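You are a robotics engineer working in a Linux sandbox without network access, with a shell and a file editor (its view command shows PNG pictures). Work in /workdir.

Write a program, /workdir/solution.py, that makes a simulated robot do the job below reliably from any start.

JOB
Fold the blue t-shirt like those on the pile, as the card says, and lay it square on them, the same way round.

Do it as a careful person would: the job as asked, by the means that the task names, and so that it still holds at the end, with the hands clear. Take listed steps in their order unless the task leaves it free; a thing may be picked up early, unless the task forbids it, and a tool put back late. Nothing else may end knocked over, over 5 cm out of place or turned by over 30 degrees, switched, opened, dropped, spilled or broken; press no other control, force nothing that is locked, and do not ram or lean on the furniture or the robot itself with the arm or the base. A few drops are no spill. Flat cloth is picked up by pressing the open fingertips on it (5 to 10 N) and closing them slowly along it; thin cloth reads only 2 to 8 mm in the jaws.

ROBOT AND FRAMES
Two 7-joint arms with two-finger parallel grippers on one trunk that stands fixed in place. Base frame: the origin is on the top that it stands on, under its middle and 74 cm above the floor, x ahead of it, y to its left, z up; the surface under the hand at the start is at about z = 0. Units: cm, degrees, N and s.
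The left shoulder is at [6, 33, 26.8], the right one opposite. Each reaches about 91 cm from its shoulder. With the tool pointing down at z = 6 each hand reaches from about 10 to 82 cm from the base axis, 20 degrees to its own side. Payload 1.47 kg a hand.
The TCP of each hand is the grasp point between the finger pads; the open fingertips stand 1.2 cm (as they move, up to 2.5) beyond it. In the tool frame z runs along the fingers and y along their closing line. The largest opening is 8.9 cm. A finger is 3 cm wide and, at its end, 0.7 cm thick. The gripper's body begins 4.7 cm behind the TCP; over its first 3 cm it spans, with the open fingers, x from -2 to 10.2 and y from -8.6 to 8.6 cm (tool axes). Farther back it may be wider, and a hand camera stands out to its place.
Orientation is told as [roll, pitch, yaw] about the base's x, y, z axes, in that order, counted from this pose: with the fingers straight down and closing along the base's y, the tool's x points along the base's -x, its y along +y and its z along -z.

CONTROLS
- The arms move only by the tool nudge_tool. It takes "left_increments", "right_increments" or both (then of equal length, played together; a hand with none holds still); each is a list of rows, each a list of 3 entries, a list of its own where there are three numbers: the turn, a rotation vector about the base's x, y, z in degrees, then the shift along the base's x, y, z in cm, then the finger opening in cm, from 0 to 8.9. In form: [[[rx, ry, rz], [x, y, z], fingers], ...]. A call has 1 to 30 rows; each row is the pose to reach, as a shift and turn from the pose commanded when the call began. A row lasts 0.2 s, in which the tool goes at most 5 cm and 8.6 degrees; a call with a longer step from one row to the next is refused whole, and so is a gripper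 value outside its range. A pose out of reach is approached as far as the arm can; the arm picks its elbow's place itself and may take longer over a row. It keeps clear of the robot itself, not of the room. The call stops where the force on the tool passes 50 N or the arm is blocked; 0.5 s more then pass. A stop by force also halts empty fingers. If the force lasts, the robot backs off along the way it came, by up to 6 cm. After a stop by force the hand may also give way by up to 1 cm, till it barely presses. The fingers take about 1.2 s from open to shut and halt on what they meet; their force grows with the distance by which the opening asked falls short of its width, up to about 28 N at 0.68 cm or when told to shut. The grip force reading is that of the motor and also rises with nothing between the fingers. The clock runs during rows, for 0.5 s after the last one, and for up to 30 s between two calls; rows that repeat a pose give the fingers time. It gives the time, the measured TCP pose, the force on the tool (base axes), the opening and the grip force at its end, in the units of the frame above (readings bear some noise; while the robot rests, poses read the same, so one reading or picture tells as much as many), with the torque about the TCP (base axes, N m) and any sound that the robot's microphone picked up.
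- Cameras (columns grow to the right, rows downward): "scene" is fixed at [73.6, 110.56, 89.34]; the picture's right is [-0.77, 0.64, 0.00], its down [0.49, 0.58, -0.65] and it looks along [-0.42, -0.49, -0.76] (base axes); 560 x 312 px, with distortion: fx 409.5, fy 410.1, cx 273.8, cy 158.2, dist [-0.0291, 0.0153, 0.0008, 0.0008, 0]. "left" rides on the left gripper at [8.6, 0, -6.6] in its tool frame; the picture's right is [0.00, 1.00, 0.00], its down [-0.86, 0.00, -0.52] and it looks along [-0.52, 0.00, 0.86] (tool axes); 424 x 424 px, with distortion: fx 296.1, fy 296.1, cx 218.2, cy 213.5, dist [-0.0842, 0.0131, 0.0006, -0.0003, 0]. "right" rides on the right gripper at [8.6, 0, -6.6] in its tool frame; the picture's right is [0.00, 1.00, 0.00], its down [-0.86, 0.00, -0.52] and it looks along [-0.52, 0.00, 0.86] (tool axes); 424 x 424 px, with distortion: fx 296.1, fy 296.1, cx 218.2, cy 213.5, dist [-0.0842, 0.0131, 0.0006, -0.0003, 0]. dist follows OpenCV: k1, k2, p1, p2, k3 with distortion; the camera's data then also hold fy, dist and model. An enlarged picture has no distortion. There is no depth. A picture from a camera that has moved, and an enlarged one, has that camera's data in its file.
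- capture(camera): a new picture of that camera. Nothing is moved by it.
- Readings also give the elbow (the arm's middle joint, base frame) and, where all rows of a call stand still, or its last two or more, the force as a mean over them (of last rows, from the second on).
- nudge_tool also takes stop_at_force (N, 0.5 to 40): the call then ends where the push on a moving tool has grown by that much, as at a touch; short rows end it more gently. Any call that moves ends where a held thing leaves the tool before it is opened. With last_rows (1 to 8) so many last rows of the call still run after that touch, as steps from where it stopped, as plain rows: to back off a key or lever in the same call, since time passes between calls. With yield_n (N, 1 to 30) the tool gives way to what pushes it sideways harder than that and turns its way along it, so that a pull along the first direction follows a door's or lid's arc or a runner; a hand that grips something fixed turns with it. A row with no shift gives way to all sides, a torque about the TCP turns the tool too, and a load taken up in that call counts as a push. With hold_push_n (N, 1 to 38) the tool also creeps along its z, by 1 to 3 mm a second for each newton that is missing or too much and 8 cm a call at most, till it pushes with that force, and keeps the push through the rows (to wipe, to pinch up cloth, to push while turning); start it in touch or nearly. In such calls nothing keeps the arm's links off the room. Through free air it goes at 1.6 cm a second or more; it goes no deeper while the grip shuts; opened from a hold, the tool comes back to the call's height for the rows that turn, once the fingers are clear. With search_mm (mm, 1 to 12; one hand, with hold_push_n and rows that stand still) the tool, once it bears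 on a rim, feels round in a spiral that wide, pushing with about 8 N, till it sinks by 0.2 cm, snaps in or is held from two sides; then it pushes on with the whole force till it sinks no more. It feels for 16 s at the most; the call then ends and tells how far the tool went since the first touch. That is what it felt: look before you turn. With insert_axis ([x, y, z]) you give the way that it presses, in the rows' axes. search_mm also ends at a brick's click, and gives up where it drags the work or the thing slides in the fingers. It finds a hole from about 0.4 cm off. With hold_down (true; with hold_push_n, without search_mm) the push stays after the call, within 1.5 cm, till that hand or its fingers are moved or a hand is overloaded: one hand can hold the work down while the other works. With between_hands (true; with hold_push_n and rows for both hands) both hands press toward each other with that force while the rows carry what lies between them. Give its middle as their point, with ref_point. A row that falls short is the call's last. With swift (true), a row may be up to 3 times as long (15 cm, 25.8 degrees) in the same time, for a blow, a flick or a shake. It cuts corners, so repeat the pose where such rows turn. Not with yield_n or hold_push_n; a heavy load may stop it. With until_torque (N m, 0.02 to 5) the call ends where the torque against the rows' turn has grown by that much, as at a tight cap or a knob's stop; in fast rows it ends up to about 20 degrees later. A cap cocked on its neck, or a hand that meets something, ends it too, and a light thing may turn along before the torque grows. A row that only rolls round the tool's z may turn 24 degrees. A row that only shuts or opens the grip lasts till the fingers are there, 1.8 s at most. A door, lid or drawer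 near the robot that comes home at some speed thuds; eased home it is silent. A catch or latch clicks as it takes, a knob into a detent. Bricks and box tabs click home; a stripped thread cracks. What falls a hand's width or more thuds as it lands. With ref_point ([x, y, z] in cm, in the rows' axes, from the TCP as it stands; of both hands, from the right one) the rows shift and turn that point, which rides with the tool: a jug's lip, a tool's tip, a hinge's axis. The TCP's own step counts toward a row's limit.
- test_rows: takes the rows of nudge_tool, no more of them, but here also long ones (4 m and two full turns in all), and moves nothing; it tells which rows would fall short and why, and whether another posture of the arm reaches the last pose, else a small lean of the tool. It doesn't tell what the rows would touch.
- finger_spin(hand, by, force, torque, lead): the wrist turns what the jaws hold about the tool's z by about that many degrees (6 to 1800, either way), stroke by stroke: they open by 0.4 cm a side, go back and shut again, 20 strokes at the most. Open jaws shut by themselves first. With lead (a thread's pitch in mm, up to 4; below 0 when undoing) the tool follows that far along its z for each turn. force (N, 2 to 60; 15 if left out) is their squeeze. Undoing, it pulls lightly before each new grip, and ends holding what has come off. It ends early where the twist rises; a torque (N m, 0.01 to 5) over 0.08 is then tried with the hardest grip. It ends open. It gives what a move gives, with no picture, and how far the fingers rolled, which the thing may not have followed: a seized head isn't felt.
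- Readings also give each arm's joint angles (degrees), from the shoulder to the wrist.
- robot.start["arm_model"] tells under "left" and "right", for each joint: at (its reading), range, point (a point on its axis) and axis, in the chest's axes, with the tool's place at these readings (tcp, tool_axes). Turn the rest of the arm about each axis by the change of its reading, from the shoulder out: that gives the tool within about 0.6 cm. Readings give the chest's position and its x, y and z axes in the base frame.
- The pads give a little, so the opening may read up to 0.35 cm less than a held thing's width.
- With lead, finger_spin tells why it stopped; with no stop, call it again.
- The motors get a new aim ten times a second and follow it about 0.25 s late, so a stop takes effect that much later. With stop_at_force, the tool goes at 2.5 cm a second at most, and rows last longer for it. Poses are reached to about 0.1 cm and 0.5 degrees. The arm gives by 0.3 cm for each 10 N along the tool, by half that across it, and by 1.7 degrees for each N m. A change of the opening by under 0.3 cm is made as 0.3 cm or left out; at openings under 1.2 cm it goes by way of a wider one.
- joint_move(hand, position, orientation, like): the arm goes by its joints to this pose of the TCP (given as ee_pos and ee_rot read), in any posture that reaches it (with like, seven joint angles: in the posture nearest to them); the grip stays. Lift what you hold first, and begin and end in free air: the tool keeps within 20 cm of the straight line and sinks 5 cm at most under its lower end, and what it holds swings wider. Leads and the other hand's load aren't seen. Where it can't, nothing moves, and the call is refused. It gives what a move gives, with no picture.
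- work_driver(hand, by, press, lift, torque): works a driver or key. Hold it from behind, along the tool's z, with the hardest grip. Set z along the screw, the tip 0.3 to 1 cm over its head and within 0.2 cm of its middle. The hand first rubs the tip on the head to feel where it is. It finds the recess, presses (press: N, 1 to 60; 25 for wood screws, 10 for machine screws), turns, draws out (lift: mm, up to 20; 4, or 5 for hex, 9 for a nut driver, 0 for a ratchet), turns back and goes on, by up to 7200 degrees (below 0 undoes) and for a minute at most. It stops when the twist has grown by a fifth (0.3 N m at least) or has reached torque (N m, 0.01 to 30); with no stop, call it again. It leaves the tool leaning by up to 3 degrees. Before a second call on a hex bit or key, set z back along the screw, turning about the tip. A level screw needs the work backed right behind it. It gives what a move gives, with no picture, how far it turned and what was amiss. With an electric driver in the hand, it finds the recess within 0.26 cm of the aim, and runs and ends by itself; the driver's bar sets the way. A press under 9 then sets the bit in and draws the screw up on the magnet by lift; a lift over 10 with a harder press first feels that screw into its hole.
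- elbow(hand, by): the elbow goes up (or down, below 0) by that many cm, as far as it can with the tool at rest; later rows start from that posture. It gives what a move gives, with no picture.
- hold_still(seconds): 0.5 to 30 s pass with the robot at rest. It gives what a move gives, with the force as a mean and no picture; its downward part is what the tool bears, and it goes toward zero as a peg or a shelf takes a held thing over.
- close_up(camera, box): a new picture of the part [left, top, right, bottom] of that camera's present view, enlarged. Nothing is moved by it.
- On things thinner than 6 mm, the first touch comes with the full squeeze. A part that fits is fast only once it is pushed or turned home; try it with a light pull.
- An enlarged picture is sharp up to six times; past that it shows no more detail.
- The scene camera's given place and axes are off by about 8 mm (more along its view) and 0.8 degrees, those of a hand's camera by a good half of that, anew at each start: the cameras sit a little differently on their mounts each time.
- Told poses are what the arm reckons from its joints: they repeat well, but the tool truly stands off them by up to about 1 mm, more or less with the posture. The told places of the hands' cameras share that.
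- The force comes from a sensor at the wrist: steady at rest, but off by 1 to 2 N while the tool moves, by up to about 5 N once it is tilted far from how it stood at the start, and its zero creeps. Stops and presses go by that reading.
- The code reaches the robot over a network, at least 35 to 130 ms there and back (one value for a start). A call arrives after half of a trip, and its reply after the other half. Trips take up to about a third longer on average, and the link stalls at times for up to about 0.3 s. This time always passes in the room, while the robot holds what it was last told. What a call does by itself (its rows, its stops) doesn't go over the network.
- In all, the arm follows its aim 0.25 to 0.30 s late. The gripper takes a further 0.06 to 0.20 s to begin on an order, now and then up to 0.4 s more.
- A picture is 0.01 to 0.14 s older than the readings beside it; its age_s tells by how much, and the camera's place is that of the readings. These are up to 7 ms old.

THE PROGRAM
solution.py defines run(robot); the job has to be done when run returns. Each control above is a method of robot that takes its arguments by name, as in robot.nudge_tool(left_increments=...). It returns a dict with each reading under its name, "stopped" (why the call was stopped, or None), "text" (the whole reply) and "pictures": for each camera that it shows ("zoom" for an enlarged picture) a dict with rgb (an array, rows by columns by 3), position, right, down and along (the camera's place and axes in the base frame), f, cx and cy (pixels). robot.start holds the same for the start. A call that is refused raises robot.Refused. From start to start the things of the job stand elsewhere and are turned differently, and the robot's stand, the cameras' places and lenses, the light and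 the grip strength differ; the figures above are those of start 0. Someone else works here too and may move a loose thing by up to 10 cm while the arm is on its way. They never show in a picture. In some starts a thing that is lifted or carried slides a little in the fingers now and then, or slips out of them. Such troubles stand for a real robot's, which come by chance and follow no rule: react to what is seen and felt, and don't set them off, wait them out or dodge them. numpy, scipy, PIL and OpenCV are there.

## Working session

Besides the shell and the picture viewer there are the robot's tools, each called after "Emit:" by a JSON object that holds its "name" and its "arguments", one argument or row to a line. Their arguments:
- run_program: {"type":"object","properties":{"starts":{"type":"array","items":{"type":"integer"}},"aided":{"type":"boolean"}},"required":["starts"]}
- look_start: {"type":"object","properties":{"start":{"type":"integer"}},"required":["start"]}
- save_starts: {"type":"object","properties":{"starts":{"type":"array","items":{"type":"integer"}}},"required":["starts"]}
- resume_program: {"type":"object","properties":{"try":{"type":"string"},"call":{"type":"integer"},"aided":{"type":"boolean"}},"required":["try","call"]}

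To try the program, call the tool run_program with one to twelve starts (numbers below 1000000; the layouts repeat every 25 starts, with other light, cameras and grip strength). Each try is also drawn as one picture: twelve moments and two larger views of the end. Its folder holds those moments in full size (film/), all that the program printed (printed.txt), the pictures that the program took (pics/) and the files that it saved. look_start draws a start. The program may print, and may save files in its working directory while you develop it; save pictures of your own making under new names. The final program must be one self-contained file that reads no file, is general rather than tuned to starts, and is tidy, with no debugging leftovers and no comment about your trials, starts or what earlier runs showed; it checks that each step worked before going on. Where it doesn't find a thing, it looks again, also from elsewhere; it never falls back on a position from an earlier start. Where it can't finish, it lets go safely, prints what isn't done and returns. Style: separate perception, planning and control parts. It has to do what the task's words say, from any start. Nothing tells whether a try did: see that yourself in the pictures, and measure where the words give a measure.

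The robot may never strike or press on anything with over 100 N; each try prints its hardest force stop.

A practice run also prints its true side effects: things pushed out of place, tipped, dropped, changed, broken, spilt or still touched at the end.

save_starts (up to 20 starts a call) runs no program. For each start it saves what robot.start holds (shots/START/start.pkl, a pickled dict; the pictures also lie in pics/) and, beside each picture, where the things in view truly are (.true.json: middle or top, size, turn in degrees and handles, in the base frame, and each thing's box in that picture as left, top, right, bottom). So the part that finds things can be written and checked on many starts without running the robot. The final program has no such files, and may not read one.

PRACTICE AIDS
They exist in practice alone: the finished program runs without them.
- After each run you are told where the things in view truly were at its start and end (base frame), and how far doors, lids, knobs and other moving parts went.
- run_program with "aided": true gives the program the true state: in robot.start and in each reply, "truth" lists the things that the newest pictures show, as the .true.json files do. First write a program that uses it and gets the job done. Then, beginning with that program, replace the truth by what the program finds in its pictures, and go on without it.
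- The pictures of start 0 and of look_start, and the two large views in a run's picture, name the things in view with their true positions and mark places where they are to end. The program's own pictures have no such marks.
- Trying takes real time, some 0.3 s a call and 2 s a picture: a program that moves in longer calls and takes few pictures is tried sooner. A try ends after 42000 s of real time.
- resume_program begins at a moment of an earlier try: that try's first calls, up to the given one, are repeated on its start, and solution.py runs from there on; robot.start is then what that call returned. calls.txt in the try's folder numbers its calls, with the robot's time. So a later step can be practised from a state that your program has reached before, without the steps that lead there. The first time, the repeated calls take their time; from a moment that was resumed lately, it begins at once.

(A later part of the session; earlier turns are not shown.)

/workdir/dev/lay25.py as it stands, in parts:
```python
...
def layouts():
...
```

```bash
cd /workdir; cat src/e_job.py
```

```text
class Job:
    """The steps of the job, each checked before the next."""

    def __init__(self, robot):
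        self.arms = Arms(robot)
        self.site = None
        self.outline = None

    # -- looking

    def survey(self):
        """Find the pile, the table's edge and its end; two views of the pile tell how the camera sits."""
        arms = self.arms
        arms.swing("right", Aim([36, -40, 35], 0, WIDE, 0))
        for spot, yaw in (([37, 40], 15), ([25, 58], 15), ([45, 25], 0), ([40, 55], -30)):
            arms.swing("left", Aim(at(spot, 58), yaw, WIDE, -31 * heading(yaw)))
            pile = find_pile(arms.picture("left")) or find_pile(arms.picture("scene"))
            if pile is None:
                continue
            sightings = []
            for turn in (120, 0):
                self.go({"left": Site.lookout(pile.outer(PRINT_ON_PILE), 56, pile.angle + turn)})
                sightings.append(find_pile(arms.picture("left"), pile.origin))
            if all(sightings):
                shift = (sightings[0].origin - sightings[1].origin) @ pile.axes.T
                bias = np.linalg.solve(Placement([0, 0], 120).axes.T - np.eye(2), shift)
                arms.camera_bias["left"] = bias * (np.linalg.norm(bias) < 2)
            picture = arms.picture("left")
            pile = find_pile(picture, pile.origin)
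            edge = pile and find_edge(picture, pile, (17, 45), (-50, 25))
            if edge:
                break
        else:
            raise Trouble("the pile and the table's edge were not found")
        room = free_run(picture, Placement(pile.origin, edge.angle + 90), (21, 50))
        frame = Placement([0, 0], edge.angle)
        pile = Placement(frame.inner(pile.origin), pile.angle - edge.angle)
        arms.set_frame(edge.angle)
        self.site = Site(frame.inner(edge.origin)[0], pile.origin[1] + room, pile, arms.shoulders)

    def view_from(self, lookout, hand="left"):
        """A picture of that hand's camera. The other hand makes way unless it holds the shirt."""
        arms, idle = self.arms, other(hand)
        self.go({hand: lookout} if arms.holds(idle) else {hand: lookout, idle: self.site.rest(idle)})
        for arm in HANDS:
            if arms.contorted(arm) and not arms.holds(arm):
                arms.relax(arm)
        if distance(arms.tip(hand), lookout.tip) > 8:
            raise Trouble(f"the {hand} hand has no room to look")
        return arms.picture(hand)

    def look(self, height=0.5, lookout=None, hand="left"):
        """The shirt's outline on the bare table."""
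        site = self.site
        picture = self.view_from(lookout or site.overview(hand), hand)
        self.outline = TopView(picture, site.edge, (site.bed.origin[1] - 35, site.pile_start - 1), height).cloth()
        return self.outline

    def look_at_pile(self, expected):
        for shift, height in ((0, 50), (-18, 58), (12, 58)):
            pile = find_pile(self.view_from(Site.lookout(expected + [0, shift], height)), expected)
            if pile:
                self.site.pile = pile
                return pile
        raise Trouble("the pile is not in view")

    def look_at_stack(self, height):
        site = self.site
        picture = self.view_from(Site.lookout(site.pile.origin, 52))
        return TopView(picture, site.edge + 3, site.pile.origin[1] + np.array([-26, 26]), height).cloth()

    # -- handling

    def go(self, *stations):
        stopped = self.arms.move(*stations)
        if stopped:
            raise Trouble(stopped)

    def carry(self, *stations):
        self.go(*stations)
        for hand in HANDS:
            if self.arms.aims[hand].opening == 0 and not self.arms.holds(hand):
                raise Trouble(f"the {hand} hand has no cloth in it")

    def touch(self, grips, force, approach=14.0):
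        arms = self.arms
        grips = {hand: arms.levelled(hand, grip) for hand, grip in grips.items()}
        self.go({hand: Aim(grip.tip + approach * UP).after(grip) for hand, grip in grips.items()},
                {hand: Aim(grip.tip + 2.2 * UP) for hand, grip in grips.items()})
        for hand, grip in grips.items():
            if distance(arms.tip(hand)[:2], grip.tip[:2]) > 1.5:
                raise Trouble(f"the {hand} hand does not get there")
            arms.move({hand: Aim(at(grip.tip, -1.5)), "speed": 2.5}, stop_at_force=force)

    def pinch(self, grips, thickness=0.15):
        """Pinch up that much cloth; a hand that gets less tries again farther in."""
        arms = self.arms
        for approach in (14.0, 4.0, 4.0):
            self.touch(grips, 5.0, approach)
            self.go({hand: Aim(arms.aims[hand].tip - 0.14 * UP) for hand in grips},
                    {hand: Aim(opening=0) for hand in grips})
            grips = {hand: Aim(grip.tip + at(self.outline.inward(grip.tip[:2]), 0)).after(grip)
                     for hand, grip in grips.items() if not arms.holds(hand, thickness)}
            if not grips:
                return
            self.go({hand: Aim(arms.aims[hand].tip + 0.5 * UP, opening=grip.opening) for hand, grip in grips.items()})
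        raise Trouble("the fingers get no hold of the cloth")

    def release(self, wipes):
        """Let go, stroking the pinched edge flat on the way out."""
        ends = {hand: self.arms.aims[hand].tip + at(wipe, 0) for hand, wipe in wipes.items()}
        ends = {hand: at(end, max(end[2], self.site.floor(end) + 1.5)) for hand, end in ends.items()}
        self.go({hand: Aim(opening=2.5) for hand in ends},
                {**{hand: Aim(end) for hand, end in ends.items()}, "speed": 8.0},
                {hand: Aim(end + 12 * UP) for hand, end in ends.items()})

    def slide(self, hand, start, goal, spot, yaw):
        """Press two fingertips on that spot of a flat thing and slide it to its goal."""
        arms = self.arms
        self.touch({hand: Aim(self.site.above(start.outer(spot), 0), yaw, WIDE, 0)}, 3.5)
        yaw, height = arms.aims[hand].yaw, arms.tip(hand)[2]
        places = [start.toward(goal, share) for share in (0.25, 0.5, 0.75, 1.0)]
        arms.move({hand: Aim(), "rows": 3},
                  *[{hand: Aim(at(place.outer(spot), height), yaw + place.angle - start.angle), "speed": 11.0}
                    for place in places], hold_push_n=7.0)
        lifted = {hand: Aim(at(arms.tip(hand), 14))}
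        if arms.move(lifted):
            self.go(lifted)

    def put_down(self):
        """Bring whatever the hands still hold over the bare table and let go of it there."""
        arms, site = self.arms, self.site
        holding = [hand for hand in HANDS if arms.holds(hand)]
        for hand in HANDS:
            if hand not in holding:
                arms.move({hand: Aim(opening=4.0)}, {hand: Aim(at(arms.tip(hand), max(arms.tip(hand)[2], 25)))},
                          {hand: site.rest(hand)})
        if holding:
            gaps = {"left": 14.0, "right": -14.0} if len(holding) == 2 else {holding[0]: 0.0}
            spots = {hand: site.clearing + [0, gap] for hand, gap in gaps.items()}
            arms.move({hand: Aim(at(arms.tip(hand), max(arms.tip(hand)[2], 30))) for hand in holding},
                      {hand: Aim(at(spot, 70), lean=0) for hand, spot in spots.items()},
                      {hand: Aim(at(spot, 12)) for hand, spot in spots.items()})
            arms.move({hand: Aim(opening=5.0) for hand in holding},
                      {hand: Aim(at(spot, 30)) for hand, spot in spots.items()})

    # -- making room

    def slide_pile(self, goal):
        pile = self.look_at_pile(self.site.pile.origin)
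        for _ in range(4):
            if distance(pile.origin, goal.origin) < 2.0:
                return
            self.slide("left", pile, goal, [-0.5, -3], pile.angle + 90)
            pile = self.look_at_pile(goal.origin)
        raise Trouble("the pile does not slide")

    def push_pile_home(self):
        """With the fingertips against the lowest shirt's side, so that the top one is left as it lies."""
        site = self.site
        for _ in range(4):
            shift = site.pile.inner(site.home.origin)
            if np.linalg.norm(shift) < 3.5:
                return
            behind = -np.sign(shift[1]) * site.pile.axes[1]
            start, end = site.pile.origin + 19 * behind, site.home.origin + 15 * behind
            self.go({"left": Aim(at(start, 16), site.pile.angle + 90, WIDE, 15 * behind)},
                    {"left": Aim(at(start, -0.5)), "speed": 12.0}, {"left": Aim(at(end, -0.5)), "speed": 8.0},
                    {"left": Aim(at(end + 3 * behind, 0))}, {"left": Aim(at(end + 3 * behind, 14))})
            self.look_at_pile(site.home.origin)
        raise Trouble("the pile is not back in its place")

    # -- opening the heap

    def take_end(self, corner):
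        """The right hand takes a corner; the left one fetches it first if it lies too far off."""
        site = self.site
        if distance(corner.origin, site.shoulders["right"]) > 82 or site.crowding("right", corner.origin) > 3:
            spot = np.array([site.edge - 18, site.clearing[1] - 12])
            self.go({"right": site.rest("right")})
            self.pinch({"left": site.corner_grip("left", corner)})
            self.carry({"left": Aim(at(corner.origin, 20))}, {"left": Aim(at(spot + [0, 8], 30))},
                       {"left": Aim(at(spot, 2))})
            self.release({"left": (0, -3)})
            corner = min(self.look().corners(), key=lambda found: distance(found.origin, spot))
        self.go({"left": site.rest("left")})
        self.pinch({"right": site.corner_grip("right", corner)})

    def take_tail(self):
        """The shirt hangs out from the right hand and trails on the table; the left takes its far end."""
        site = self.site
        self.carry({"right": Aim(at((self.arms.tip("right")[:2] + site.clearing) / 2, 22))},
                   {"right": Aim(at(site.clearing, 80), 90, lean=0)}, {"rows": 4},
                   {"right": Aim(at(site.clearing + TAIL_DRAG, 48)), "speed": 18})
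        self.pinch({"left": site.corner_grip("left", tail_end(self.look()))})

    def spread(self, slack=None):
        """Raise both held points and draw them gently apart. Gives the length of cloth between them."""
        arms, site = self.arms, self.site
        middle = np.array([site.edge + 3, site.bed.origin[1] + 39])

        def apart(width, **pace):
            return both(Aim(at(middle + [0, width / 2], 56), 90, lean=0),
                        Aim(at(middle - [0, width / 2], 56), 90, lean=0), **pace)

        self.carry({hand: Aim(at(arms.tip(hand), max(arms.tip(hand)[2], 16))) for hand in HANDS},
                   apart(slack or np.clip(distance(arms.tip("left"), arms.tip("right")), 40, 56)))
        arms.move(apart(80, speed=2.5), stop_at_force=2.0)
        if not all(arms.holds(hand) for hand in HANDS):
            raise Trouble("the shirt slipped out while it was spread")
        return distance(arms.tip("left"), arms.tip("right"))

    def drape(self, span):
        """Lay what hangs between the hands on the table, its lowest part outermost. The right lets go and looks."""
        site = self.site
        right = np.array([site.edge - 34, site.bed.origin[1] + 5])
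        left = right + [0, span - 1.5]
        self.carry(both(Aim(at(left + [24, 0], 44)), Aim(at(right + [24, 0], 44))),
                   both(Aim(at(left, 32)), Aim(at(right, 32)), speed=16),
                   both(Aim(site.above(left, 5)), Aim(at(right, 3))))
        self.release({"right": (0, -2)})
        return self.look(hand="right")

    def take_by_side(self):
        """From a corner in the right hand, regrip till it has a shoulder and the left the hem below it.

        Under both sleeves hangs the whole hem. Under a sleeve and the opposite hem corner hangs the other
        sleeve, with its shoulder and the collar."""
        site = self.site
        self.take_tail()
        while True:
            self.mind_time()
            span = self.spread()
            outline = self.drape(span)
            corners = outline.corners()
            lowest = max(corners, key=lambda corner: corner.origin[0] - 0.1 * corner.width)
            hem = find_hem(outline, site.edge - 22) if span > 55 else None
            shirt = find_shoulder(outline, lowest.origin) if span > 55 else None
            if shirt and not hem:
                self.pinch({"right": Aim(at(shirt.outer(SHOULDER_GRIP), 0), shirt.angle + 90, 3.5, 0)})
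                return self.spread()
            self.release({"left": (0, 0)})
            if hem:
                sleeve = min(corners, key=lambda corner: corner.origin[1])
                self.pinch(both(site.corner_grip("left", hem[1], 90), site.corner_grip("right", sleeve)))
            else:
                self.take_end(lowest)
                self.take_tail()

    def lay_out(self, span, overreach):
        """Draw the shirt onto the table; the side that lies beyond the hands comes to lie on top."""
        self.carry(*laying_path(self.site, span, overreach))
        self.release({"left": (2.5 if overreach else -1.5, 0), "right": (-1.5, 0)})
        shirt = OpenShirt(self.look(), self.site.bed)
        if shirt.miss > 2.5 or distance(shirt.inner(shirt.corner), HEM_CORNER) > 5:
            raise Trouble("the shirt does not lie open")
        return shirt

    def turn_over(self, shirt):
        """Lift the open shirt by both ends of its outer fold line and lay it out on its other face."""
        shoulder = -shirt.outline.extent(shirt.collar, -90, FOLD_GRIP)
        ends = {"left": shirt.hem.outer([-1.9, shirt.hem.inner(shirt.corner)[1] + HEM_CORNER[0] - FOLD_GRIP]),
                "right": shirt.collar.outer([FOLD_GRIP, shoulder + 1.9])}
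        self.pinch({hand: self.site.grip(hand, end, shirt.angle) for hand, end in ends.items()})
        self.carry({hand: Aim(at(end - [4, 0], 16)) for hand, end in ends.items()},
                   {hand: Aim(at(end - [4, 0], 44)) for hand, end in ends.items()})
        length = distance(*ends.values())
        return self.lay_out(np.clip(self.spread(length) - 1, length + 0.5, length + 4), 0.0)

    def open_out(self):
        """Bring the shirt to lie open, back up, with its inner side and sleeve folded in."""
        site = self.site
        heap = self.look().points.mean(0)
        self.take_end(loose_end(self.look(0.5, Site.lookout([site.edge - 22, heap[1]], 44)), site))
        span = self.take_by_side()
        shirt = self.turn_over(self.lay_out(min(span - 1, 63), 6.5))
        if shirt.outline.shows_print():
            shirt = self.turn_over(shirt)
        if shirt.outline.shows_print():
            raise Trouble("the shirt does not lie on its front")
        return shirt

    # -- folding

    def fold_outer_side(self, shirt):
        """Turn the outer side in by its hem corner and its sleeve's root; that draws the sleeve onto the table."""
        site = self.site
        grips = {"left": site.grip("left", shirt.corner - [1.5, 1.8] @ shirt.axes, shirt.angle),
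                 "right": site.grip("right", shirt.outer([22.5, 12]), shirt.angle)}
        spots = {hand: shirt.inner(grip.tip[:2]) for hand, grip in grips.items()}
        if min(across for across, _ in spots.values()) < FOLD_HALF + 4:
            raise Trouble("the outer side does not lie on the table")
        folds = {"left": 2 * FOLD_HALF - shirt.outline.extent(shirt, 180, -60) + 0.8,
                 "right": 1.5 * FOLD_HALF - 0.5 * shirt.outline.extent(shirt, 180, -12) + 1.3}
        self.pinch(grips)
        self.carry(*turning_over(shirt, spots, folds))
        self.release({hand: -2 * shirt.axes[0] for hand in HANDS})
        return Strip(self.look(1.0), site.bed)

    def fold_outer_sleeve(self, strip):
        """Roll what sticks out of the sleeve over onto the back."""
        site = self.site
        points = strip.inner(strip.outline.points)
        points = points[points[:, 1] < 22]
        if points[:, 0].max() < FOLD_HALF + 2:
            return strip
        tip = np.array([points[:, 0].max() - 1.6, points[points[:, 0] > points[:, 0].max() - 2.5, 1].mean()])
        self.pinch({"right": site.grip("right", strip.outer(tip), strip.angle)})
        self.carry(*[{"right": Aim(at(strip.outer([across, tip[1]]), height)), "speed": 13.0}
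                     for across, height in ((tip[0] - 2, 6), (11, 10), (3, 9), (-2, 5.5), (-3.5, 3))])
        self.release({"right": -3 * strip.axes[0]})
        return Strip(self.look(1.0), site.bed)

    def fold_across(self, strip):
        """Carry the shoulders over to the hem, so that the hem ends up behind and the front on top."""
        site = self.site
        widths = strip.sides(range(8, 62, 3)).sum(1)
        if widths.max() > 33 or widths.min() < 25:
            raise Trouble("the sides are not folded in evenly")
        spots = {hand: np.array([across, 1.8 - strip.outline.extent(strip, -90, across)])
                 for hand, across in zip(HANDS, (strip.sides([7])[0] - 1.4) * [-1, 1])}
        middle = np.mean(list(spots.values()), axis=0)
        travel = 2 * (FOLD_LENGTH - middle[1]) - FOLD_LOSS
        start = Placement(strip.outer(middle), strip.angle)
        line = folding_line(site, strip, start.origin, travel)

        def held(gone, height, lean, speed=18.0, frame=line):
            return both(*[Aim(at(frame.outer((spot - middle) * [1.03, 1 - 2 * gone / travel] + [0, gone]), height),
                              frame.angle, lean=lean * frame.axes[1]) for spot in spots.values()], speed=speed)

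        self.pinch({hand: Aim(at(strip.outer(spot), 0), strip.angle, 3.8, 0) for hand, spot in spots.items()}, 0.3)
        self.carry(held(0, 5, 10, 12, start), held(-1, 15, 45, 12, start), held(0, 17, 45, 12))
        self.carry(held(12, 17, 65), held(travel - 26, 17.5, 35), held(travel - 8.5, 18.5, 25), {"rows": 2},
                   held(travel - 2.5, 10, 25, 12), held(travel, 2, 25, 12))
        self.release({hand: 5 * line.axes[1] for hand in HANDS})

    # -- putting it on the pile

    def turn_round(self):
        """Slide the folded shirt to its stand, turning it the way round of the pile."""
        stand = self.site.stand
        parcel = Parcel(self.look(1.5))
        for _ in range(4):
            self.slide("right", parcel, stand, [3, -2], parcel.angle + 90)
            parcel = Parcel(self.look(1.5, Site.lookout(stand.origin, 48)))
            if abs(wrap(stand.angle - parcel.angle)) < 12 and distance(stand.origin, parcel.origin) < 3:
                return parcel
        raise Trouble("the folded shirt did not turn")

    def stack(self, parcel):
        """Tow the folded shirt up onto the pile by both ends of its far side."""
        pile = self.site.pile
        hem = 2 * parcel.size[0] - HEM_CORNER[1] + 2
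        lengthwise = {"left": hem + 3.0 - parcel.size[0] / 2, "right": parcel.size[0] / 2 - 2.6}
        spots = {hand: np.array([x, parcel.outline.extent(parcel, 90, -x) - 1.8]) for hand, x in lengthwise.items()}
        self.pinch({hand: Aim(at(parcel.outer(spot), 0.8), parcel.angle, 4.5, 8 * parcel.axes[1])
                    for hand, spot in spots.items()}, 0.4)

        def held(frame, back, height, speed=13.0):
            return {**{hand: Aim(at(frame.outer(spot - [0, back]), height), frame.angle)
                       for hand, spot in spots.items()}, "speed": speed}

        self.carry(held(parcel, 0, 8), held(parcel.toward(pile, 0.25), 0, 17), held(parcel.toward(pile, 0.55), 0, 19))
        self.carry(held(pile, 7.5, 18), held(pile, 3.5, 11), held(pile, 1.5, PILE_TOP + 2.2))
        self.release({hand: 1.5 * pile.axes[1] for hand in HANDS})

    def square_up(self, parcel, bare_pile):
        """Slide the folded shirt on the pile till their edges agree."""
        pile = self.site.pile
        for _ in range(4):
            place = parcel.placed_on(bare_pile, self.look_at_stack(PILE_TOP + 1.2))
            if distance(place.origin, pile.origin) < 0.6 and abs(wrap(place.angle - pile.angle)) < 1.5:
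                return
            self.slide("left", place, pile, [2, 0], place.angle + 90)

    def mind_time(self):
        if self.arms.state["clock"] > TIME_LIMIT:
            raise Trouble("time is up")
```

```bash
cd /workdir; for f in dev/mk.sh dev/f1.py dev/r1.py dev/dbg.py dev/ed.py dev/mock.py dev/lay25.py dev/lg.sh dev/tv.py dev/pv.py; do echo "## $f"; cat $f; done; nproc; free -g
```

```text
## dev/mk.sh
#!/bin/bash
cd /workdir
cat src/[a-e]_*.py dev/dbg.py $1 > solution.py
python -c "exec(open('solution.py').read())"; python -m pyflakes solution.py 2>/dev/null; date
## dev/f1.py
import glob
def which(robot):
    for f in glob.glob('/workdir/shots/*/start.pkl'):
        if distance(pickle.load(open(f,'rb'))['left_ee_pos'],robot.start['left_ee_pos'])<0.05: return int(f.split('/')[-2])
def run(robot):
    j=Job(robot); log(time.ctime()); sid=which(robot)
    try:
        j.survey(); s=j.site; log('site',s.edge,fmt(s.pile),fmt(s.bed)); log('end',s.end,'park',fmt(s.parking),'clear',s.clearing,'load',fmt(s.loading),'stand',fmt(s.stand),'bias',j.arms.camera_bias)
        global TIME_LIMIT; TIME_LIMIT=150
        j.slide_pile(s.parking)
        st=prof(j.fold_outer_side(prof(j.open_out()))); st=prof(j.fold_outer_sleeve(st)); j.fold_across(st); parcel=j.turn_round()
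        j.slide_pile(s.loading)
        j.stack(parcel); check(j)
        j.push_pile_home()
    except Exception: log(traceback.format_exc()[-600:])
    j.arms.picture('scene'); log('END',time.ctime())
## dev/r1.py
def run(robot):
    j=Job(robot); log(time.ctime()); restore(j,'026_start13','ck_129_stack'); s=j.site; a=j.arms; e=s.edge
    log('site',s.edge,fmt(s.pile),fmt(s.bed)); DEV['step']='x'
    try:
        bare=j.look_at_stack(PILE_TOP)
        parcel=Parcel(j.look(1.5,Site.lookout(s.stand.origin+[0,6],48))); log(fmt(parcel))
        j.stack(parcel); j.square_up(parcel,bare); a.picture('scene')
        j.push_pile_home(); j.look_at_stack(5.1)
        a.picture('scene')
    except Exception: log(traceback.format_exc()[-600:])
    log('END',time.ctime())
## dev/dbg.py


# ---- development only
import time, pickle, json, os, traceback
np.set_printoptions(precision=1,suppress=True,linewidth=200)
def log(*a): print(*a,file=open('log.txt','a'))
_call=Arms.call
DEV={}
def _dcall(s,name,**k):
    t=time.time(); s.n=getattr(s,'n',0)+1; DEV['arms']=s
    try: r=_call(s,name,**k)
    except Trouble as e:
        log(f'#{s.n} REFUSED',e); raise
    if name in('capture','close_up'):
        out=[]
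        for th in r.get('truth') or []:
            if th['name']=='blue t-shirt':
                s.P=P=s.to_base.inv().apply(np.array(th['own_corners']+[th['neck']])); out+=['TRUTH',*P,'open',th['lies_open'],'top',th['top_z'],{k:v for k,v in th.items() if k not in('name','centre','corners','top_z','own_corners','lies_open','neck','box')} or '']
            elif th['name'].startswith('folded') and th['centre'][2]>2: out+=['PILE',s.to_base.inv().apply(th['centre'])[:2],round(wrap(th['yaw']-90-s.angle,180),1)]
        log(f"#{s.n} pic {k.get('camera')}",*out)
    else:
        extra=[l for l in r['text'].split('\n') if 'reach' in l or 'short' in l or 'sound' in l or 'heard' in l]
        log(f"#{s.n} {name[:5]} real {time.time()-t:.0f} t={s.state['clock']}",*[f"| {h[0]} {s.tip(h)} F{s.force(h)} o{s.state[h+'_opening']} q{[int(q) for q in s.state[h+'_joint angles']]}" for h in HANDS if h+'_increments' in k or k.get('hand')==h],(r.get('stopped') or '')[:110],*extra)
    return r
Arms.call=_dcall
def fmt(o):
    if isinstance(o,Placement): return f"<{o.origin} {o.angle:.1f} {getattr(o,'size','')}{round(getattr(o,'width',0)) or ''}>"
    if isinstance(o,Aim): return f"Aim({o.tip} y{o.yaw and round(o.yaw)})"
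    if isinstance(o,(tuple,list)): return '('+' '.join(fmt(x) for x in o)+')'
    if isinstance(o,dict): return ' '.join(k[0]+':'+fmt(v) for k,v in o.items())
    if isinstance(o,float): return f'{o:.1f}'
    return str(o) if isinstance(o,(str,int,np.ndarray)) else ''
def enc(o):
    if isinstance(o,dict): return {k:enc(v) for k,v in o.items()}
    if isinstance(o,list): return [enc(v) for v in o]
    if type(o).__name__ in globals() and hasattr(o,'__dict__') and not isinstance(o,Rotation): return ('@'+type(o).__name__,enc(o.__dict__))
    return o
def dec(o):
    if isinstance(o,tuple) and len(o)==2 and isinstance(o[0],str) and o[0][0]=='@':
        x=object.__new__(globals()[o[0][1:]]); x.__dict__.update(dec(o[1])); return x
    if isinstance(o,dict): return {k:dec(v) for k,v in o.items()}
    if isinstance(o,list): return [dec(v) for v in o]
    return o
def _wrap(name,f,job=False):
    def g(*a,**k):
        if job:
            j=a[0]; n=getattr(j.arms,'n',0); log('>>',name,fmt(a[1:])); DEV['step']=name if name not in('pinch','look','slide') else DEV.get('step')
            if name not in('pinch','look','slide'): pickle.dump(enc(dict(angle=j.arms.angle,aims=j.arms.aims,site=j.site,n=n,bias=j.arms.camera_bias)),open(f'ck_{n:03d}_{name}.pkl','wb'))
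        try: r=f(*a,**k)
        except Exception as e:
            log('!!',name,repr(e)[:150]); raise
        if fmt(r): log('  =',name,fmt(r))
        return r
    return g
for _n in list(vars(Job)):
    if _n[0]!='_' and callable(getattr(Job,_n)) and _n not in('go','carry','touch','release','look','view_from','mind_time','look_at_pile','look_at_stack'): setattr(Job,_n,_wrap(_n,getattr(Job,_n),True))
for _n in 'find_pile find_edge find_collar loose_end tail_end find_hem find_shoulder folding_line free_run'.split():
    if _n in globals(): globals()[_n]=_wrap(_n,globals()[_n])
Parcel.placed_on=_wrap('placed_on',Parcel.placed_on)
_shirt=TopView.cloth
def _dshirt(v,*a,**k):
    o=None
    try: o=_shirt(v,*a,**k); return o
    finally:
        A=DEV['arms']; np.savez_compressed(f"top_{A.n:03d}_{DEV['step']}.npz",rgb=v.rgb.astype(np.uint8),o=v.xy[0,0],mask=o.mask if o else is_blue(v.rgb),P=getattr(A,'P',np.zeros((0,3))))
TopView.cloth=_dshirt
_carry=Job.carry
def _dcarry(j,*st,**k):
    try: _carry(j,*st,**k)
    finally:
        if DEV['step'] in FILM: j.arms.picture('scene')
Job.carry=_dcarry
FILM=('fold_across','stack');FILM0=('turn_over','lay_out','fold_outer_side','fold_outer_sleeve','fold_across','stack_by_fold','stack_by_sides','stack')
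def restore(job,d,ck):
    import glob
    c=dec(pickle.load(open(f'/workdir/runs/{d}/{ck}.pkl','rb')))
    job.arms.set_frame(c['angle']); job.arms.aims=c['aims']; job.site=c['site']; job.arms.camera_bias=c.get('bias',{'left':np.array([0.8,0])}); job.arms.n=c['n']; DEV['arms']=job.arms
def prof(s):
    vs=range(6,66,6); sd=Strip.sides(s,vs); log('  frame',fmt(s),'miss',round(s.miss,1),'len',s.outline.extent(s,90,0),'corner',s.inner(s.corner) if hasattr(s,'corner') else ''); log('  inner',sd[:,0]); log('  outer',sd[:,1]); log('  width',sd.sum(1)); return s
def check(j):
    DEV['step']='check'; s=j.site
    TopView(j.view_from(Site.lookout(s.pile.origin,50)),s.edge,s.pile.origin[1]+np.array([-40,30]),4.5).cloth()
## dev/ed.py
import os
os.chdir('/workdir')
def sub(f,a,b,n=1):
    s=open(f).read(); assert s.count(a)>=1,(f,a); open(f,'w').write(s.replace(a,b) if n==0 else s.replace(a,b,n))
def between(f,a,b,new):
    s=open(f).read(); i=s.index(a); j=s.index(b,i) if b else len(s); open(f,'w').write(s[:i]+new+s[j:])
A,B,C,D,E=['src/'+x for x in('a_base.py','b_sight.py','c_plan.py','d_control.py','e_job.py')]
## dev/mock.py
import os,sys,shutil,pickle,json,glob
shutil.rmtree('/tmp/mock',ignore_errors=True); os.makedirs('/tmp/mock'); os.chdir('/tmp/mock')
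exec(compile(open('/workdir/solution.py').read(),'/workdir/solution.py','exec'))
START=int(sys.argv[1]) if len(sys.argv)>1 else 13
def png(f,a):
    d=json.load(open(f[:-4]+'.json')); d['rgb']=cv2.imread(f)[...,::-1]; return Picture(d,a.to_base.inv())
class R:
    class Refused(Exception): pass
    def __init__(s): s.start=pickle.load(open(f'/workdir/shots/{START}/start.pkl','rb')); s.s=dict(s.start,text='',stopped=None)
    def joint_move(s,hand,position,orientation,like): s.s=dict(s.s); s.s[hand+'_ee_pos']=position; s.s[hand+'_ee_rot']=orientation; return s.s
    def hold_still(s,seconds): return s.s
    def nudge_tool(s,**k):
        s.s=dict(s.s); s.s['stopped']=None
        for h in HANDS:
            rows=k.get(h+'_increments')
            if not rows: continue
            P=np.array([[0,0,0]]+[r[1] for r in rows]); Q=Rotation.from_rotvec([[0,0,0]]+[r[0] for r in rows],degrees=True)
            assert np.linalg.norm(np.diff(P,axis=0),axis=1).max()<=5 and np.degrees((Q[1:]*Q[:-1].inv()).magnitude()).max()<=8.6
            r=rows[-1]
            if 'stop_at_force' in k: r=rows[min(len(rows)//2,13)]; s.s['stopped']='touch'
            s.s[h+'_ee_pos']=list(np.add(s.s[h+'_ee_pos'],r[1])); s.s[h+'_opening']=max(r[2],0.62)
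            s.s[h+'_ee_rot']=list((Rotation.from_rotvec(r[0],degrees=True)*Rotation.from_euler('xyz',s.s[h+'_ee_rot'],degrees=True)).as_euler('xyz',degrees=True))
            n=len(rows)
        s.s['clock']=round(s.s['clock']+0.2*n+0.6,1); return s.s
PICS=sorted(glob.glob(f'/workdir/keep/p{START}/*_left.png'))[1:]
def inpoly(p,q):
    r=np.zeros(len(q),bool)
    for a,b in zip(p,np.roll(p,1,0)): r^=((a[1]>q[:,1])!=(b[1]>q[:,1]))&(q[:,0]<(b[0]-a[0])*(q[:,1]-a[1])/(b[1]-a[1]+1e-9)+a[0])
    return r
class Fake:
    def __init__(s,polys,mark=None): s.polys=polys; s.mark=mark
    def colours(s,P):
        xy=P[...,:2].reshape(-1,2); rgb=np.zeros((len(xy),3),np.float32)+[170,160,150]
        for p in s.polys: rgb[inpoly(p,xy)]=[40,70,130]
        for m in s.mark or []:
            q=m.inner(xy); rgb[np.linalg.norm(q,axis=1)<2.8]=[200,170,30]; rgb[(abs(q[:,0]-6)<1)&(abs(q[:,1])<6)]=[200,200,200]
        return rgb.reshape(P.shape)
def rect(p,h): return p.outer(np.array(h)*[[1,1],[1,-1],[-1,-1],[-1,1]])
cnt={}
def pic(a,cam):
    st=DEV['step']; cnt[st]=n=cnt.get(st,0)+1
    if st=='survey': return png(PICS[n-1],a)
    s=J.site; b=s.bed
    if st=='slide_pile' and n%2==0: s.pile=GOAL[0]
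    if st=='push_pile_home': s.pile=s.home
    polys=[rect(s.pile,PILE_HALF)]; marks=[Placement(s.pile.outer(PRINT_ON_PILE),s.pile.angle)]
    half=SHOULDER_LINE.tolist()+[[27.5,28],[23,27],[23.4,66.7]]
    if st in('open_out','take_end','take_tail'): polys+=[b.outer([[0,20],[10,30],[0,45],[-10,30]])]
    if st=='drape' and n==1: polys+=[b.outer([[-12,8],[20,15],[20,58],[-12,68]])]
    if st=='drape' and n>1: polys+=[Placement(b.outer([0,22]),49).outer(half[:-1]+[[-10,10],[-7.7,0]])]
    if st=='lay_out':
        polys+=[b.outer(half+[[-14,66.7],[-14,3.3],[-7.6,0]])]
        if cam!='scene' and n<=2: marks+=[Placement(b.outer([0,18]),90)]
    if st=='fold_outer_side': polys+=[b.outer(half[:5]+[[20,8],[14,14],[14,66.7],[-14,66.7],[-14,3.3],[-7.6,0]])]
    if st=='fold_outer_sleeve': polys+=[b.outer(half[:5]+[[14,66.7],[-14,66.7],[-14,3.3],[-7.6,0]])]
    if st=='turn_round':
        p=Placement(b.outer([0,45]),-90) if n==1 else s.stand
        polys+=[rect(p,[18,14])]; marks+=[Placement(p.outer([0,0]),p.angle)]
    return Fake(polys,marks)
Arms.picture=pic
GOAL=[None]; _sp=Job.slide_pile
def sp(j,g): GOAL[0]=g; cnt['slide_pile']=0; _sp(j,g)
Job.slide_pile=sp
_init=Job.__init__
def init(j,r):
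    global J; _init(j,r); J=j
Job.__init__=init
run(R())
## dev/lay25.py
import glob,json,pickle,sys,numpy as np
sys.path[:0]=['/workdir/src']
from a_base import *
def layouts():
    out=[]
    for s in range(25):
        th=[]
        for f in glob.glob(f'/workdir/shots/{s}/**/*.true.json',recursive=True):
            T=json.load(open(f)); th+=T if isinstance(T,list) else T['things']
        st=pickle.load(open(f'/workdir/shots/{s}/start.pkl','rb'))
        if not any(t['name'].startswith('folded') for t in th):
            print(s,'card only',Placement([0,0],-45).inner([t for t in th if 'card' in t['name']][0]['centre'][:2])); continue
        top=max([t for t in th if t['name'].startswith('folded')],key=lambda t:t['centre'][2])
        card=[t for t in th if 'card' in t['name']]
        heap=[t for t in th if t['name']=='blue t-shirt'][0]
        ang=0 if s in(0,11,15,23) else -45
        F=Placement([0,0],ang)
        sh={h:F.inner((np.array(st['chest position'])+st['arm_model'][h]['point'][0])[:2]) for h in HANDS}
        out.append(dict(s=s,ang=ang,pile=Placement(F.inner(top['centre'][:2]),wrap(top['yaw']-90-ang,180)),sh=sh,size=top['size'],card=F.inner(card[0]['centre'][:2]) if card else None,cs=card[0].get('size') if card else None,heap=F.inner(heap['centre'][:2])))
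    return out
if __name__=='__main__':
    np.set_printoptions(precision=0,suppress=True)
    for L in sorted(layouts(),key=lambda L:(L['ang'],L['pile'].origin[1])):
        p=L['pile']; d=lambda h,q: int(np.linalg.norm(p.outer(q)-L['sh'][h]))
        print(L['s'],L['ang'],p.origin,round(p.angle),'R collar',d('right',[-8,-12.5]),'fold',d('right',[16,-12.5]),'farfold',d('right',[16,12.5]),'| L',d('left',[-8,12.5]),d('left',[16,12.5]),d('left',[-8,-12.5]),'card',L['card'],L['cs'],'heap',L['heap'],L['size'])
## dev/lg.sh
#!/bin/bash
sed -e 's/ q\[[^]]*\]//g' -e 's/stopped in row \([0-9]*\) (\([a-z]*\) hand): the force on the tool changed.*/TOUCH/' -e 's/  */ /g' -e 's/\[ /[/g' -e 's/ \]/]/g' -e 's/nudge real/n/' /workdir/runs/$1/log.txt | cut -c1-${2:-200}
## dev/tv.py
# tv.py COLS SCALE PATTERN RUNS : top views with outlines and true corners
from lib import *
import types
cols,k,pat=int(sys.argv[1]),float(sys.argv[2]),sys.argv[3]; ims=[];names=[]
for d in [x for g in sys.argv[4:] for x in sorted(glob.glob('/workdir/runs/'+g))]:
    m=re.search(r'site .*> <\[ *(\S+) +(\S+?) *\]',open(d+'/log.txt').read()); y0=float(m.group(2)) if m else 6
    for f in sorted(glob.glob(d+'/top_*.npz')):
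        if not re.search(pat,os.path.basename(f)): continue
        z=np.load(f); v=types.SimpleNamespace(rgb=z['rgb'].astype(float),STEP=0.25); h,w=v.rgb.shape[:2]
        v.xy=lattice((0,h*.25),(0,w*.25),.25)+z['o']; yr=(y0-14,y0+76)
        if w<290: yr=(v.xy[0,0,1],v.xy[0,-1,1])
        D=Draw(v,yr,k); D.outline(types.SimpleNamespace(mask=z['mask']))
        for p,t in zip(z['P'],['hA','hB','tB','tA','n']): D.dot(p,(255,255,255),t,2)
        ims.append(D.im); names.append(d.split('start')[-1]+' '+os.path.basename(f)[4:-4])
mont(ims,cols,'/workdir/v/a.png',names)
## dev/pv.py
# pv.py RUN COLS [camera] : the run's pictures, with v/a.png in front
import sys,glob,cv2
from mont import mont
fs=sorted(glob.glob(f'/workdir/runs/{sys.argv[1]}/pics/*_{sys.argv[3] if len(sys.argv)>3 else "scene"}.png'))[1:]
if len(sys.argv)>4: fs=fs[-int(sys.argv[4]):]
mont([cv2.convertScaleAbs(cv2.imread(f),alpha=1.3) for f in fs],int(sys.argv[2]),'/workdir/v/b.png',[f.split('/')[-1] for f in fs])
2
               total        used        free      shared  buff/cache   available
Mem:               3           0           3           0           0           3
Swap:              0           0           0
```

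```bash
cd /workdir; python - <<'E'
import sys; sys.path.insert(0,'dev')
from lay25 import *
for l in layouts(): print(l)
E
dev/lg.sh 027_start13 200 | tail -80
```

```text
3 card only [-12.37436867  87.18626612]
4 card only [-19.3747258   86.83271273]
{'s': 0, 'ang': 0, 'pile': <a_base.Placement object at 0x7f056c24f110>, 'sh': {'left': array([ 5.99, 33.  ]), 'right': array([  5.99, -33.  ])}, 'size': [28.6, 37.2, 2.0], 'card': None, 'cs': None, 'heap': array([33.4, 38.8])}
{'s': 1, 'ang': -45, 'pile': <a_base.Placement object at 0x7f056b868510>, 'sh': {'left': array([-19.10602523,  27.57716447]), 'right': array([ 27.56302233, -19.09188309])}, 'size': [28.6, 37.2, 2.0], 'card': array([-15.69777054,  63.21534624]), 'cs': [34.0, 15.3, 21.3], 'heap': array([20.43538598, 30.0520382 ])}
{'s': 2, 'ang': -45, 'pile': <a_base.Placement object at 0x7f056c26deb0>, 'sh': {'left': array([-19.09188309,  27.5488802 ]), 'right': array([ 27.57716447, -19.12016736])}, 'size': [28.6, 37.2, 2.0], 'card': array([-12.86934342,  64.34671709]), 'cs': [34.0, 15.3, 21.3], 'heap': array([13.50573952, 22.69812768])}
{'s': 5, 'ang': -45, 'pile': <a_base.Placement object at 0x7f057e1cdb50>, 'sh': {'left': array([-19.09895416,  27.59837767]), 'right': array([ 27.5700934 , -19.07066989])}, 'size': [28.6, 37.2, 2.0], 'card': array([-15.90990258,  59.89194437]), 'cs': [34.0, 15.3, 21.3], 'heap': array([14.14213562, 17.1119841 ])}
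{'s': 6, 'ang': -45, 'pile': <a_base.Placement object at 0x7f056b7bde50>, 'sh': {'left': array([-19.08481202,  27.58423553]), 'right': array([ 27.58423553, -19.08481202])}, 'size': [28.6, 37.2, 2.0], 'card': array([-22.41528496,  59.18483759]), 'cs': [34.0, 15.3, 21.3], 'heap': array([10.81873375, 21.84959954])}
{'s': 7, 'ang': -45, 'pile': <a_base.Placement object at 0x7f056cd1f070>, 'sh': {'left': array([-19.09895416,  27.5700934 ]), 'right': array([ 27.5700934 , -19.09895416])}, 'size': [28.6, 37.2, 2.0], 'card': array([-15.90990258,  71.77133829]), 'cs': [34.0, 15.3, 21.3], 'heap': array([14.70782105, 30.97127702])}
{'s': 8, 'ang': -45, 'pile': <a_base.Placement object at 0x7f056b7f28d0>, 'sh': {'left': array([-19.09188309,  27.56302233]), 'right': array([ 27.57716447, -19.10602523])}, 'size': [28.6, 37.2, 2.0], 'card': array([-15.90990258,  72.33702372]), 'cs': [34.0, 15.3, 21.3], 'heap': array([20.22325394, 33.09259736])}
{'s': 9, 'ang': -45, 'pile': <a_base.Placement object at 0x7f056b878890>, 'sh': {'left': array([-19.08481202,  27.5700934 ]), 'right': array([ 27.58423553, -19.09895416])}, 'size': [28.6, 37.2, 2.0], 'card': array([-18.17264428,  59.32625894]), 'cs': [34.0, 15.3, 21.3], 'heap': array([16.54629868, 27.29432175])}
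{'s': 10, 'ang': -45, 'pile': <a_base.Placement object at 0x7f0585c272f0>, 'sh': {'left': array([-19.09188309,  27.57716447]), 'right': array([ 27.57716447, -19.09188309])}, 'size': [28.6, 37.2, 2.0], 'card': array([-13.08147545,  59.89194437]), 'cs': [34.0, 15.3, 21.3], 'heap': array([13.36431816, 20.29396462])}
{'s': 11, 'ang': 0, 'pile': <a_base.Placement object at 0x7f056b870440>, 'sh': {'left': array([ 5.99, 33.01]), 'right': array([  5.99, -32.99])}, 'size': [28.6, 37.2, 2.0], 'card': None, 'cs': None, 'heap': array([31.3, 28.4])}
{'s': 12, 'ang': -45, 'pile': <a_base.Placement object at 0x7f056b7dbb50>, 'sh': {'left': array([-19.09895416,  27.58423553]), 'right': array([ 27.5700934 , -19.08481202])}, 'size': [28.6, 37.2, 2.0], 'card': array([-20.08183259,  55.578593  ]), 'cs': [34.0, 15.3, 21.3], 'heap': array([15.2027958 , 24.96086938])}
{'s': 13, 'ang': -45, 'pile': <a_base.Placement object at 0x7f056b8624a0>, 'sh': {'left': array([-19.1130963,  27.5700934]), 'right': array([ 27.55595126, -19.09895416])}, 'size': [28.6, 37.2, 2.0], 'card': array([-21.28391411,  66.68016947]), 'cs': [34.0, 15.3, 21.3], 'heap': array([ 7.70746391, 24.96086938])}
{'s': 14, 'ang': -45, 'pile': <a_base.Placement object at 0x7f056b84f9b0>, 'sh': {'left': array([-19.08481202,  27.58423553]), 'right': array([ 27.58423553, -19.08481202])}, 'size': [28.6, 37.2, 2.0], 'card': array([-21.70817818,  67.10443353]), 'cs': [34.0, 15.3, 21.3], 'heap': array([16.19274529, 28.92066735])}
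{'s': 15, 'ang': 0, 'pile': <a_base.Placement object at 0x7f0583779910>, 'sh': {'left': array([ 6.  , 33.01]), 'right': array([  6.  , -32.99])}, 'size': [28.6, 37.2, 2.0], 'card': None, 'cs': None, 'heap': array([31.5, 22.6])}
{'s': 16, 'ang': -45, 'pile': <a_base.Placement object at 0x7f056b84fdd0>, 'sh': {'left': array([-19.09188309,  27.57716447]), 'right': array([ 27.57716447, -19.09188309])}, 'size': [28.6, 37.2, 2.0], 'card': array([-11.03086579,  76.79179644]), 'cs': [34.0, 15.3, 21.3], 'heap': array([19.44543648, 32.45620126])}
{'s': 17, 'ang': -45, 'pile': <a_base.Placement object at 0x7f056b84fb90>, 'sh': {'left': array([-19.07774096,  27.57716447]), 'right': array([ 27.5913066 , -19.09188309])}, 'size': [28.6, 37.2, 2.0], 'card': array([-20.57680733,  75.02402948]), 'cs': [34.0, 15.3, 21.3], 'heap': array([10.39446968, 31.74909448])}
{'s': 18, 'ang': -45, 'pile': <a_base.Placement object at 0x7f056b84f890>, 'sh': {'left': array([-19.08481202,  27.5700934 ]), 'right': array([ 27.58423553, -19.09895416])}, 'size': [28.6, 37.2, 2.0], 'card': array([-12.79863274,  75.87255762]), 'cs': [34.0, 15.3, 21.3], 'heap': array([21.77888886, 41.01219331])}
{'s': 19, 'ang': -45, 'pile': <a_base.Placement object at 0x7f056b84fad0>, 'sh': {'left': array([-19.08481202,  27.55595126]), 'right': array([ 27.58423553, -19.1130963 ])}, 'size': [28.6, 37.2, 2.0], 'card': array([-22.627417 ,  89.5197185]), 'cs': [34.0, 15.3, 21.3], 'heap': array([11.87939392, 39.7394011 ])}
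{'s': 20, 'ang': -45, 'pile': <a_base.Placement object at 0x7f056b896bd0>, 'sh': {'left': array([-19.08481202,  27.58423553]), 'right': array([ 27.58423553, -19.08481202])}, 'size': [28.6, 37.2, 2.0], 'card': array([-18.80904038,  59.67981233]), 'cs': [34.0, 15.3, 21.3], 'heap': array([17.88980156, 23.82949853])}
{'s': 21, 'ang': -45, 'pile': <a_base.Placement object at 0x7f056b84ffb0>, 'sh': {'left': array([-19.09895416,  27.58423553]), 'right': array([ 27.5700934 , -19.08481202])}, 'size': [28.6, 37.2, 2.0], 'card': array([-21.84959954,  81.81225458]), 'cs': [34.0, 15.3, 21.3], 'heap': array([ 7.4246212 , 41.50716806])}
{'s': 22, 'ang': -45, 'pile': <a_base.Placement object at 0x7f056b897110>, 'sh': {'left': array([-19.08481202,  27.5700934 ]), 'right': array([ 27.58423553, -19.09895416])}, 'size': [28.6, 37.2, 2.0], 'card': array([-13.43502884,  79.19595949]), 'cs': [34.0, 15.3, 21.3], 'heap': array([22.55670632, 33.87041482])}
{'s': 23, 'ang': 0, 'pile': <a_base.Placement object at 0x7f056b8973b0>, 'sh': {'left': array([ 5.99, 33.  ]), 'right': array([  5.99, -33.  ])}, 'size': [28.6, 37.2, 2.0], 'card': None, 'cs': None, 'heap': array([34. , 16.5])}
{'s': 24, 'ang': -45, 'pile': <a_base.Placement object at 0x7f056b897650>, 'sh': {'left': array([-19.08481202,  27.5700934 ]), 'right': array([ 27.58423553, -19.09895416])}, 'size': [28.6, 37.2, 2.0], 'card': array([-18.52619767,  69.01362184]), 'cs': [34.0, 15.3, 21.3], 'heap': array([16.40487732, 26.72863633])}
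Sun Jan 3 23:41:36 2027
site 36.47443745927089 <[14. 53.6] 2.8 > <[10.5 5.5] 0.0 >
#130 n 1 t=343.0 | l [14. 53.5 52.] F[-0.7 -0. 0.8] o8.85 | r [58.7 -15. 35.] F[0. -0.3 0.2] o8.88 
#131 joint real 1 t=344.3 | l [14. 53.6 52.] F[-0.3 -0.1 0.3] o8.85 
#132 pic left TRUTH [6.6 13.2 0.8] [8.9 25.4 0.8] [13.2 22.3 0.5] [12.7 13.6 2.5] [1.2 17.8 0.2] open 0.32 top 3.8 
#133 n 2 t=347.3 | l [18. 23.6 48.1] F[-0.1 -0.1 0.4] o8.85 | r [58.7 -15. 35.] F[-0.1 -0.4 0.2] o8.88 
#134 pic left TRUTH [6.6 13.2 0.8] [8.9 25.4 0.8] [13.2 22.3 0.5] [12.7 13.6 2.5] [1.2 17.8 0.2] open 0.32 top 3.8 
<[17.7 17.7] -2.4 [37.3 32.6]>
>> stack (<[17.7 17.7] -2.4 [37.3 32.6]>)
>> pinch (l:Aim([11.7 32.1 0.8] y-2) r:Aim([34.3 30.9 0.8] y-2) 0.4)
#135 n 9 t=352.1 | l [11.7 32. 3.] F[0.2 -0.4 0.5] o4.45 | r [34.3 31. 3.2] F[0.2 0.1 0.3] o4.47 
#136 n 19 t=354.2 | l [11.8 32.1 0.4] F[0.1 -0.3 3.8] o4.47 TOUCH
#137 n 31 t=356.4 | r [34.3 31. 0.5] F[-0.2 -0.2 3.3] o4.53 TOUCH
#138 n 47 t=358.8 | l [12. 32.2 0.6] F[-0.6 0.5 10.] o0.8 | r [34.3 31.1 0.8] F[0. -1.3 10.4] o0.8 
#139 n 75 t=363.2 | l [8.7 51.5 18.5] F[0.5 -0.6 -0.3] o0.75 | r [31.6 51.3 18.4] F[-0.8 -0.1 0.] o0.68 
#140 pic scene TRUTH [5.4 38.6 4.2] [6.5 48.2 13.1] [11.1 46.9 10.] [11.5 38.4 5.9] [0.5 43.2 5.6] open 0.23 top 21.3 PILE [14.1 53.3] 2.3
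#141 n 48 t=366.2 | l [6.8 66. 6.1] F[0.4 0. 1.2] o0.72 | r [29.4 66.8 6.2] F[-0.7 -1.1 0.2] o0.68 
#142 pic scene TRUTH [5.1 46.7 4.7] [4.8 60.1 4.8] [9.9 57.2 4.5] [10.8 47.7 6.4] [0. 51.3 4.1] open 0.29 top 8.4 PILE [14.1 53.5] 3.3
#143 n 26 t=368.7 | l [6.7 67.4 18.1] F[-0.1 0.1 0.7] o2.52 | r [29.3 68.3 18.] F[-0.1 -0.1 0.1] o2.48 
>> square_up (<[17.7 17.7] -2.4 [37.3 32.6]> )
#144 n 4 t=374.8 | l [14. 53.6 52.] F[-0.3 -0. 0.6] o8.88 | r [58.6 -14.8 35.1] F[0.1 -0.2 0.1] o8.88 
#145 pic left TRUTH [5.1 46.7 4.7] [4.9 60. 4.9] [9.9 57.2 4.5] [10.8 47.7 6.4] [0. 51.3 4.1] open 0.31 top 8.4 
 = placed_on <[15.1 52.8] 7.5 >
>> slide (left <[15.1 52.8] 7.5 > <[14. 53.6] 2.8 > (2 0) 97.5)
#146 n 5 t=379.4 | l [17.1 53. 6.1] F[0. -0.6 0.8] o8.88 
#147 n 25 t=381.6 | l [17.1 53.2 3.5] F[-0.3 -0.3 3.1] o8.88 TOUCH
#148 n 33 t=383.6 | l [16.2 53.6 3.3] F[2.1 -1.8 5.1] o9.0 
#149 n 17 t=385.0 | l [16. 53.6 13.8] F[-0.3 -0.3 0.6] o8.88 
#150 n 5 t=390.1 | l [14. 53.6 52.] F[-0.4 -0. 0.7] o8.88 | r [58.7 -15. 35.] F[0.1 -0.2 0.3] o8.88 
#151 pic left TRUTH [5.1 46.7 4.7] [4.9 60. 4.9] [9.8 57.3 4.5] [10.8 47.9 6.4] [-0.1 51.5 4.1] open 0.31 top 8.4 
 = placed_on <[15. 52.9] 7.1 >
>> slide (left <[15. 52.9] 7.1 > <[14. 53.6] 2.8 > (2 0) 97.1)
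#152 n 2 t=394.7 | l [17.1 53.2 6.1] F[0.1 -0.4 1.] o8.88 
#153 n 20 t=396.9 | l [17. 53.1 3.4] F[-0.6 -0.8 3.4] o8.88 TOUCH
#154 n 35 t=398.9 | l [16.2 53.6 3.2] F[2.3 -2.8 5.6] o9.0 
#155 n 17 t=400.2 | l [15.9 53.6 13.8] F[0.4 -0.4 0.3] o8.88 
#156 n 5 t=404.4 | l [14.1 53.7 52.] F[-0.2 -0.2 0.8] o8.88 | r [58.7 -14.9 35.] F[-0.1 0.1 0.3] o8.88 
#157 pic left TRUTH [5.1 46.7 4.7] [4.8 60.1 4.9] [9.7 57.5 4.4] [10.8 47.9 6.4] [-0.1 51.6 4.1] open 0.31 top 8.4 
 = placed_on <[15. 53.] 7.1 >
>> slide (left <[15. 53.] 7.1 > <[14. 53.6] 2.8 > (2 0) 97.1)
#158 n 3 t=409.0 | l [17. 53.2 6.2] F[0.4 -0.5 0.2] o8.88 
#159 n 19 t=411.2 | l [17. 53.3 3.4] F[-1.1 -1.1 3.4] o8.88 TOUCH
#160 n 33 t=413.3 | l [16.1 53.7 3.3] F[2.6 -2. 5.2] o9.0 
#161 n 17 t=414.6 | l [15.9 53.6 13.8] F[-0.1 0.1 0.5] o8.88 
#162 n 4 t=418.8 | l [14.1 53.6 51.9] F[-0.4 -0.1 0.8] o8.88 | r [58.6 -15. 35.] F[-0.1 0.1 0.2] o8.88 
#163 pic left TRUTH [5.1 46.7 4.7] [4.8 60.1 4.9] [9.7 57.5 4.4] [10.8 47.9 6.4] [-0.1 51.6 4.1] open 0.31 top 8.4 
 = placed_on <[15. 53.] 7.1 >
>> slide (left <[15. 53.] 7.1 > <[14. 53.6] 2.8 > (2 0) 97.1)
#164 n 3 t=423.6 | l [17. 53.2 6.1] F[0.1 0. 0.8] o8.88 
#165 n 21 t=425.8 | l [17. 53.3 3.4] F[-0.6 -0.4 3.3] o8.88 TOUCH
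#166 n 35 t=427.8 | l [16.2 53.6 3.2] F[2.3 -2. 6.] o9.0 
#167 n 17 t=429.1 | l [15.9 53.6 13.8] F[-0.1 -0.1 0.2] o8.88 
#168 pic scene TRUTH [5.1 46.7 4.7] [4.8 60. 4.9] [9.7 57.5 4.4] [10.8 47.9 6.3] [-0.1 51.6 4.1] open 0.3 top 8.4 PILE [14.1 53.5] 3.3
>> push_pile_home ()
#169 n 44 t=436.2 | l [12.8 48. 13.9] F[-0.2 -0.6 0.3] o8.88 
#170 n 3 t=441.7 | l [11.9 65.9 50.1] F[-0.5 -0.4 0.5] o8.88 | r [58.6 -15. 35.] F[0. 0. 0.2] o8.88 
#171 pic left TRUTH [3.4 59. 4.7] [3.1 72.3 4.9] [8. 69.8 4.4] [9.1 60.1 6.4] [-1.9 63.9 4.1] open 0.3 top 8.4 
 = find_pile <[11. 67.2] 5.5 >
#172 n 1 t=442.7 | l [10.9 67.1 52.] F[-0.2 -0.4 1.] o8.88 | r [58.7 -14.9 35.] F[0.1 0.2 0.4] o8.88 
#173 pic left TRUTH [3.4 59. 4.7] [3.1 72.3 4.9] [8. 69.8 4.4] [9.1 60.1 6.4] [-1.9 63.9 4.1] open 0.3 top 8.4 
#174 pic scene TRUTH [3.4 59. 4.7] [3.1 72.3 4.9] [8. 69.8 4.4] [9.1 60.1 6.4] [-1.9 63.9 4.1] open 0.3 top 8.4 
END Sun Jan 3 23:52:12 2027
```

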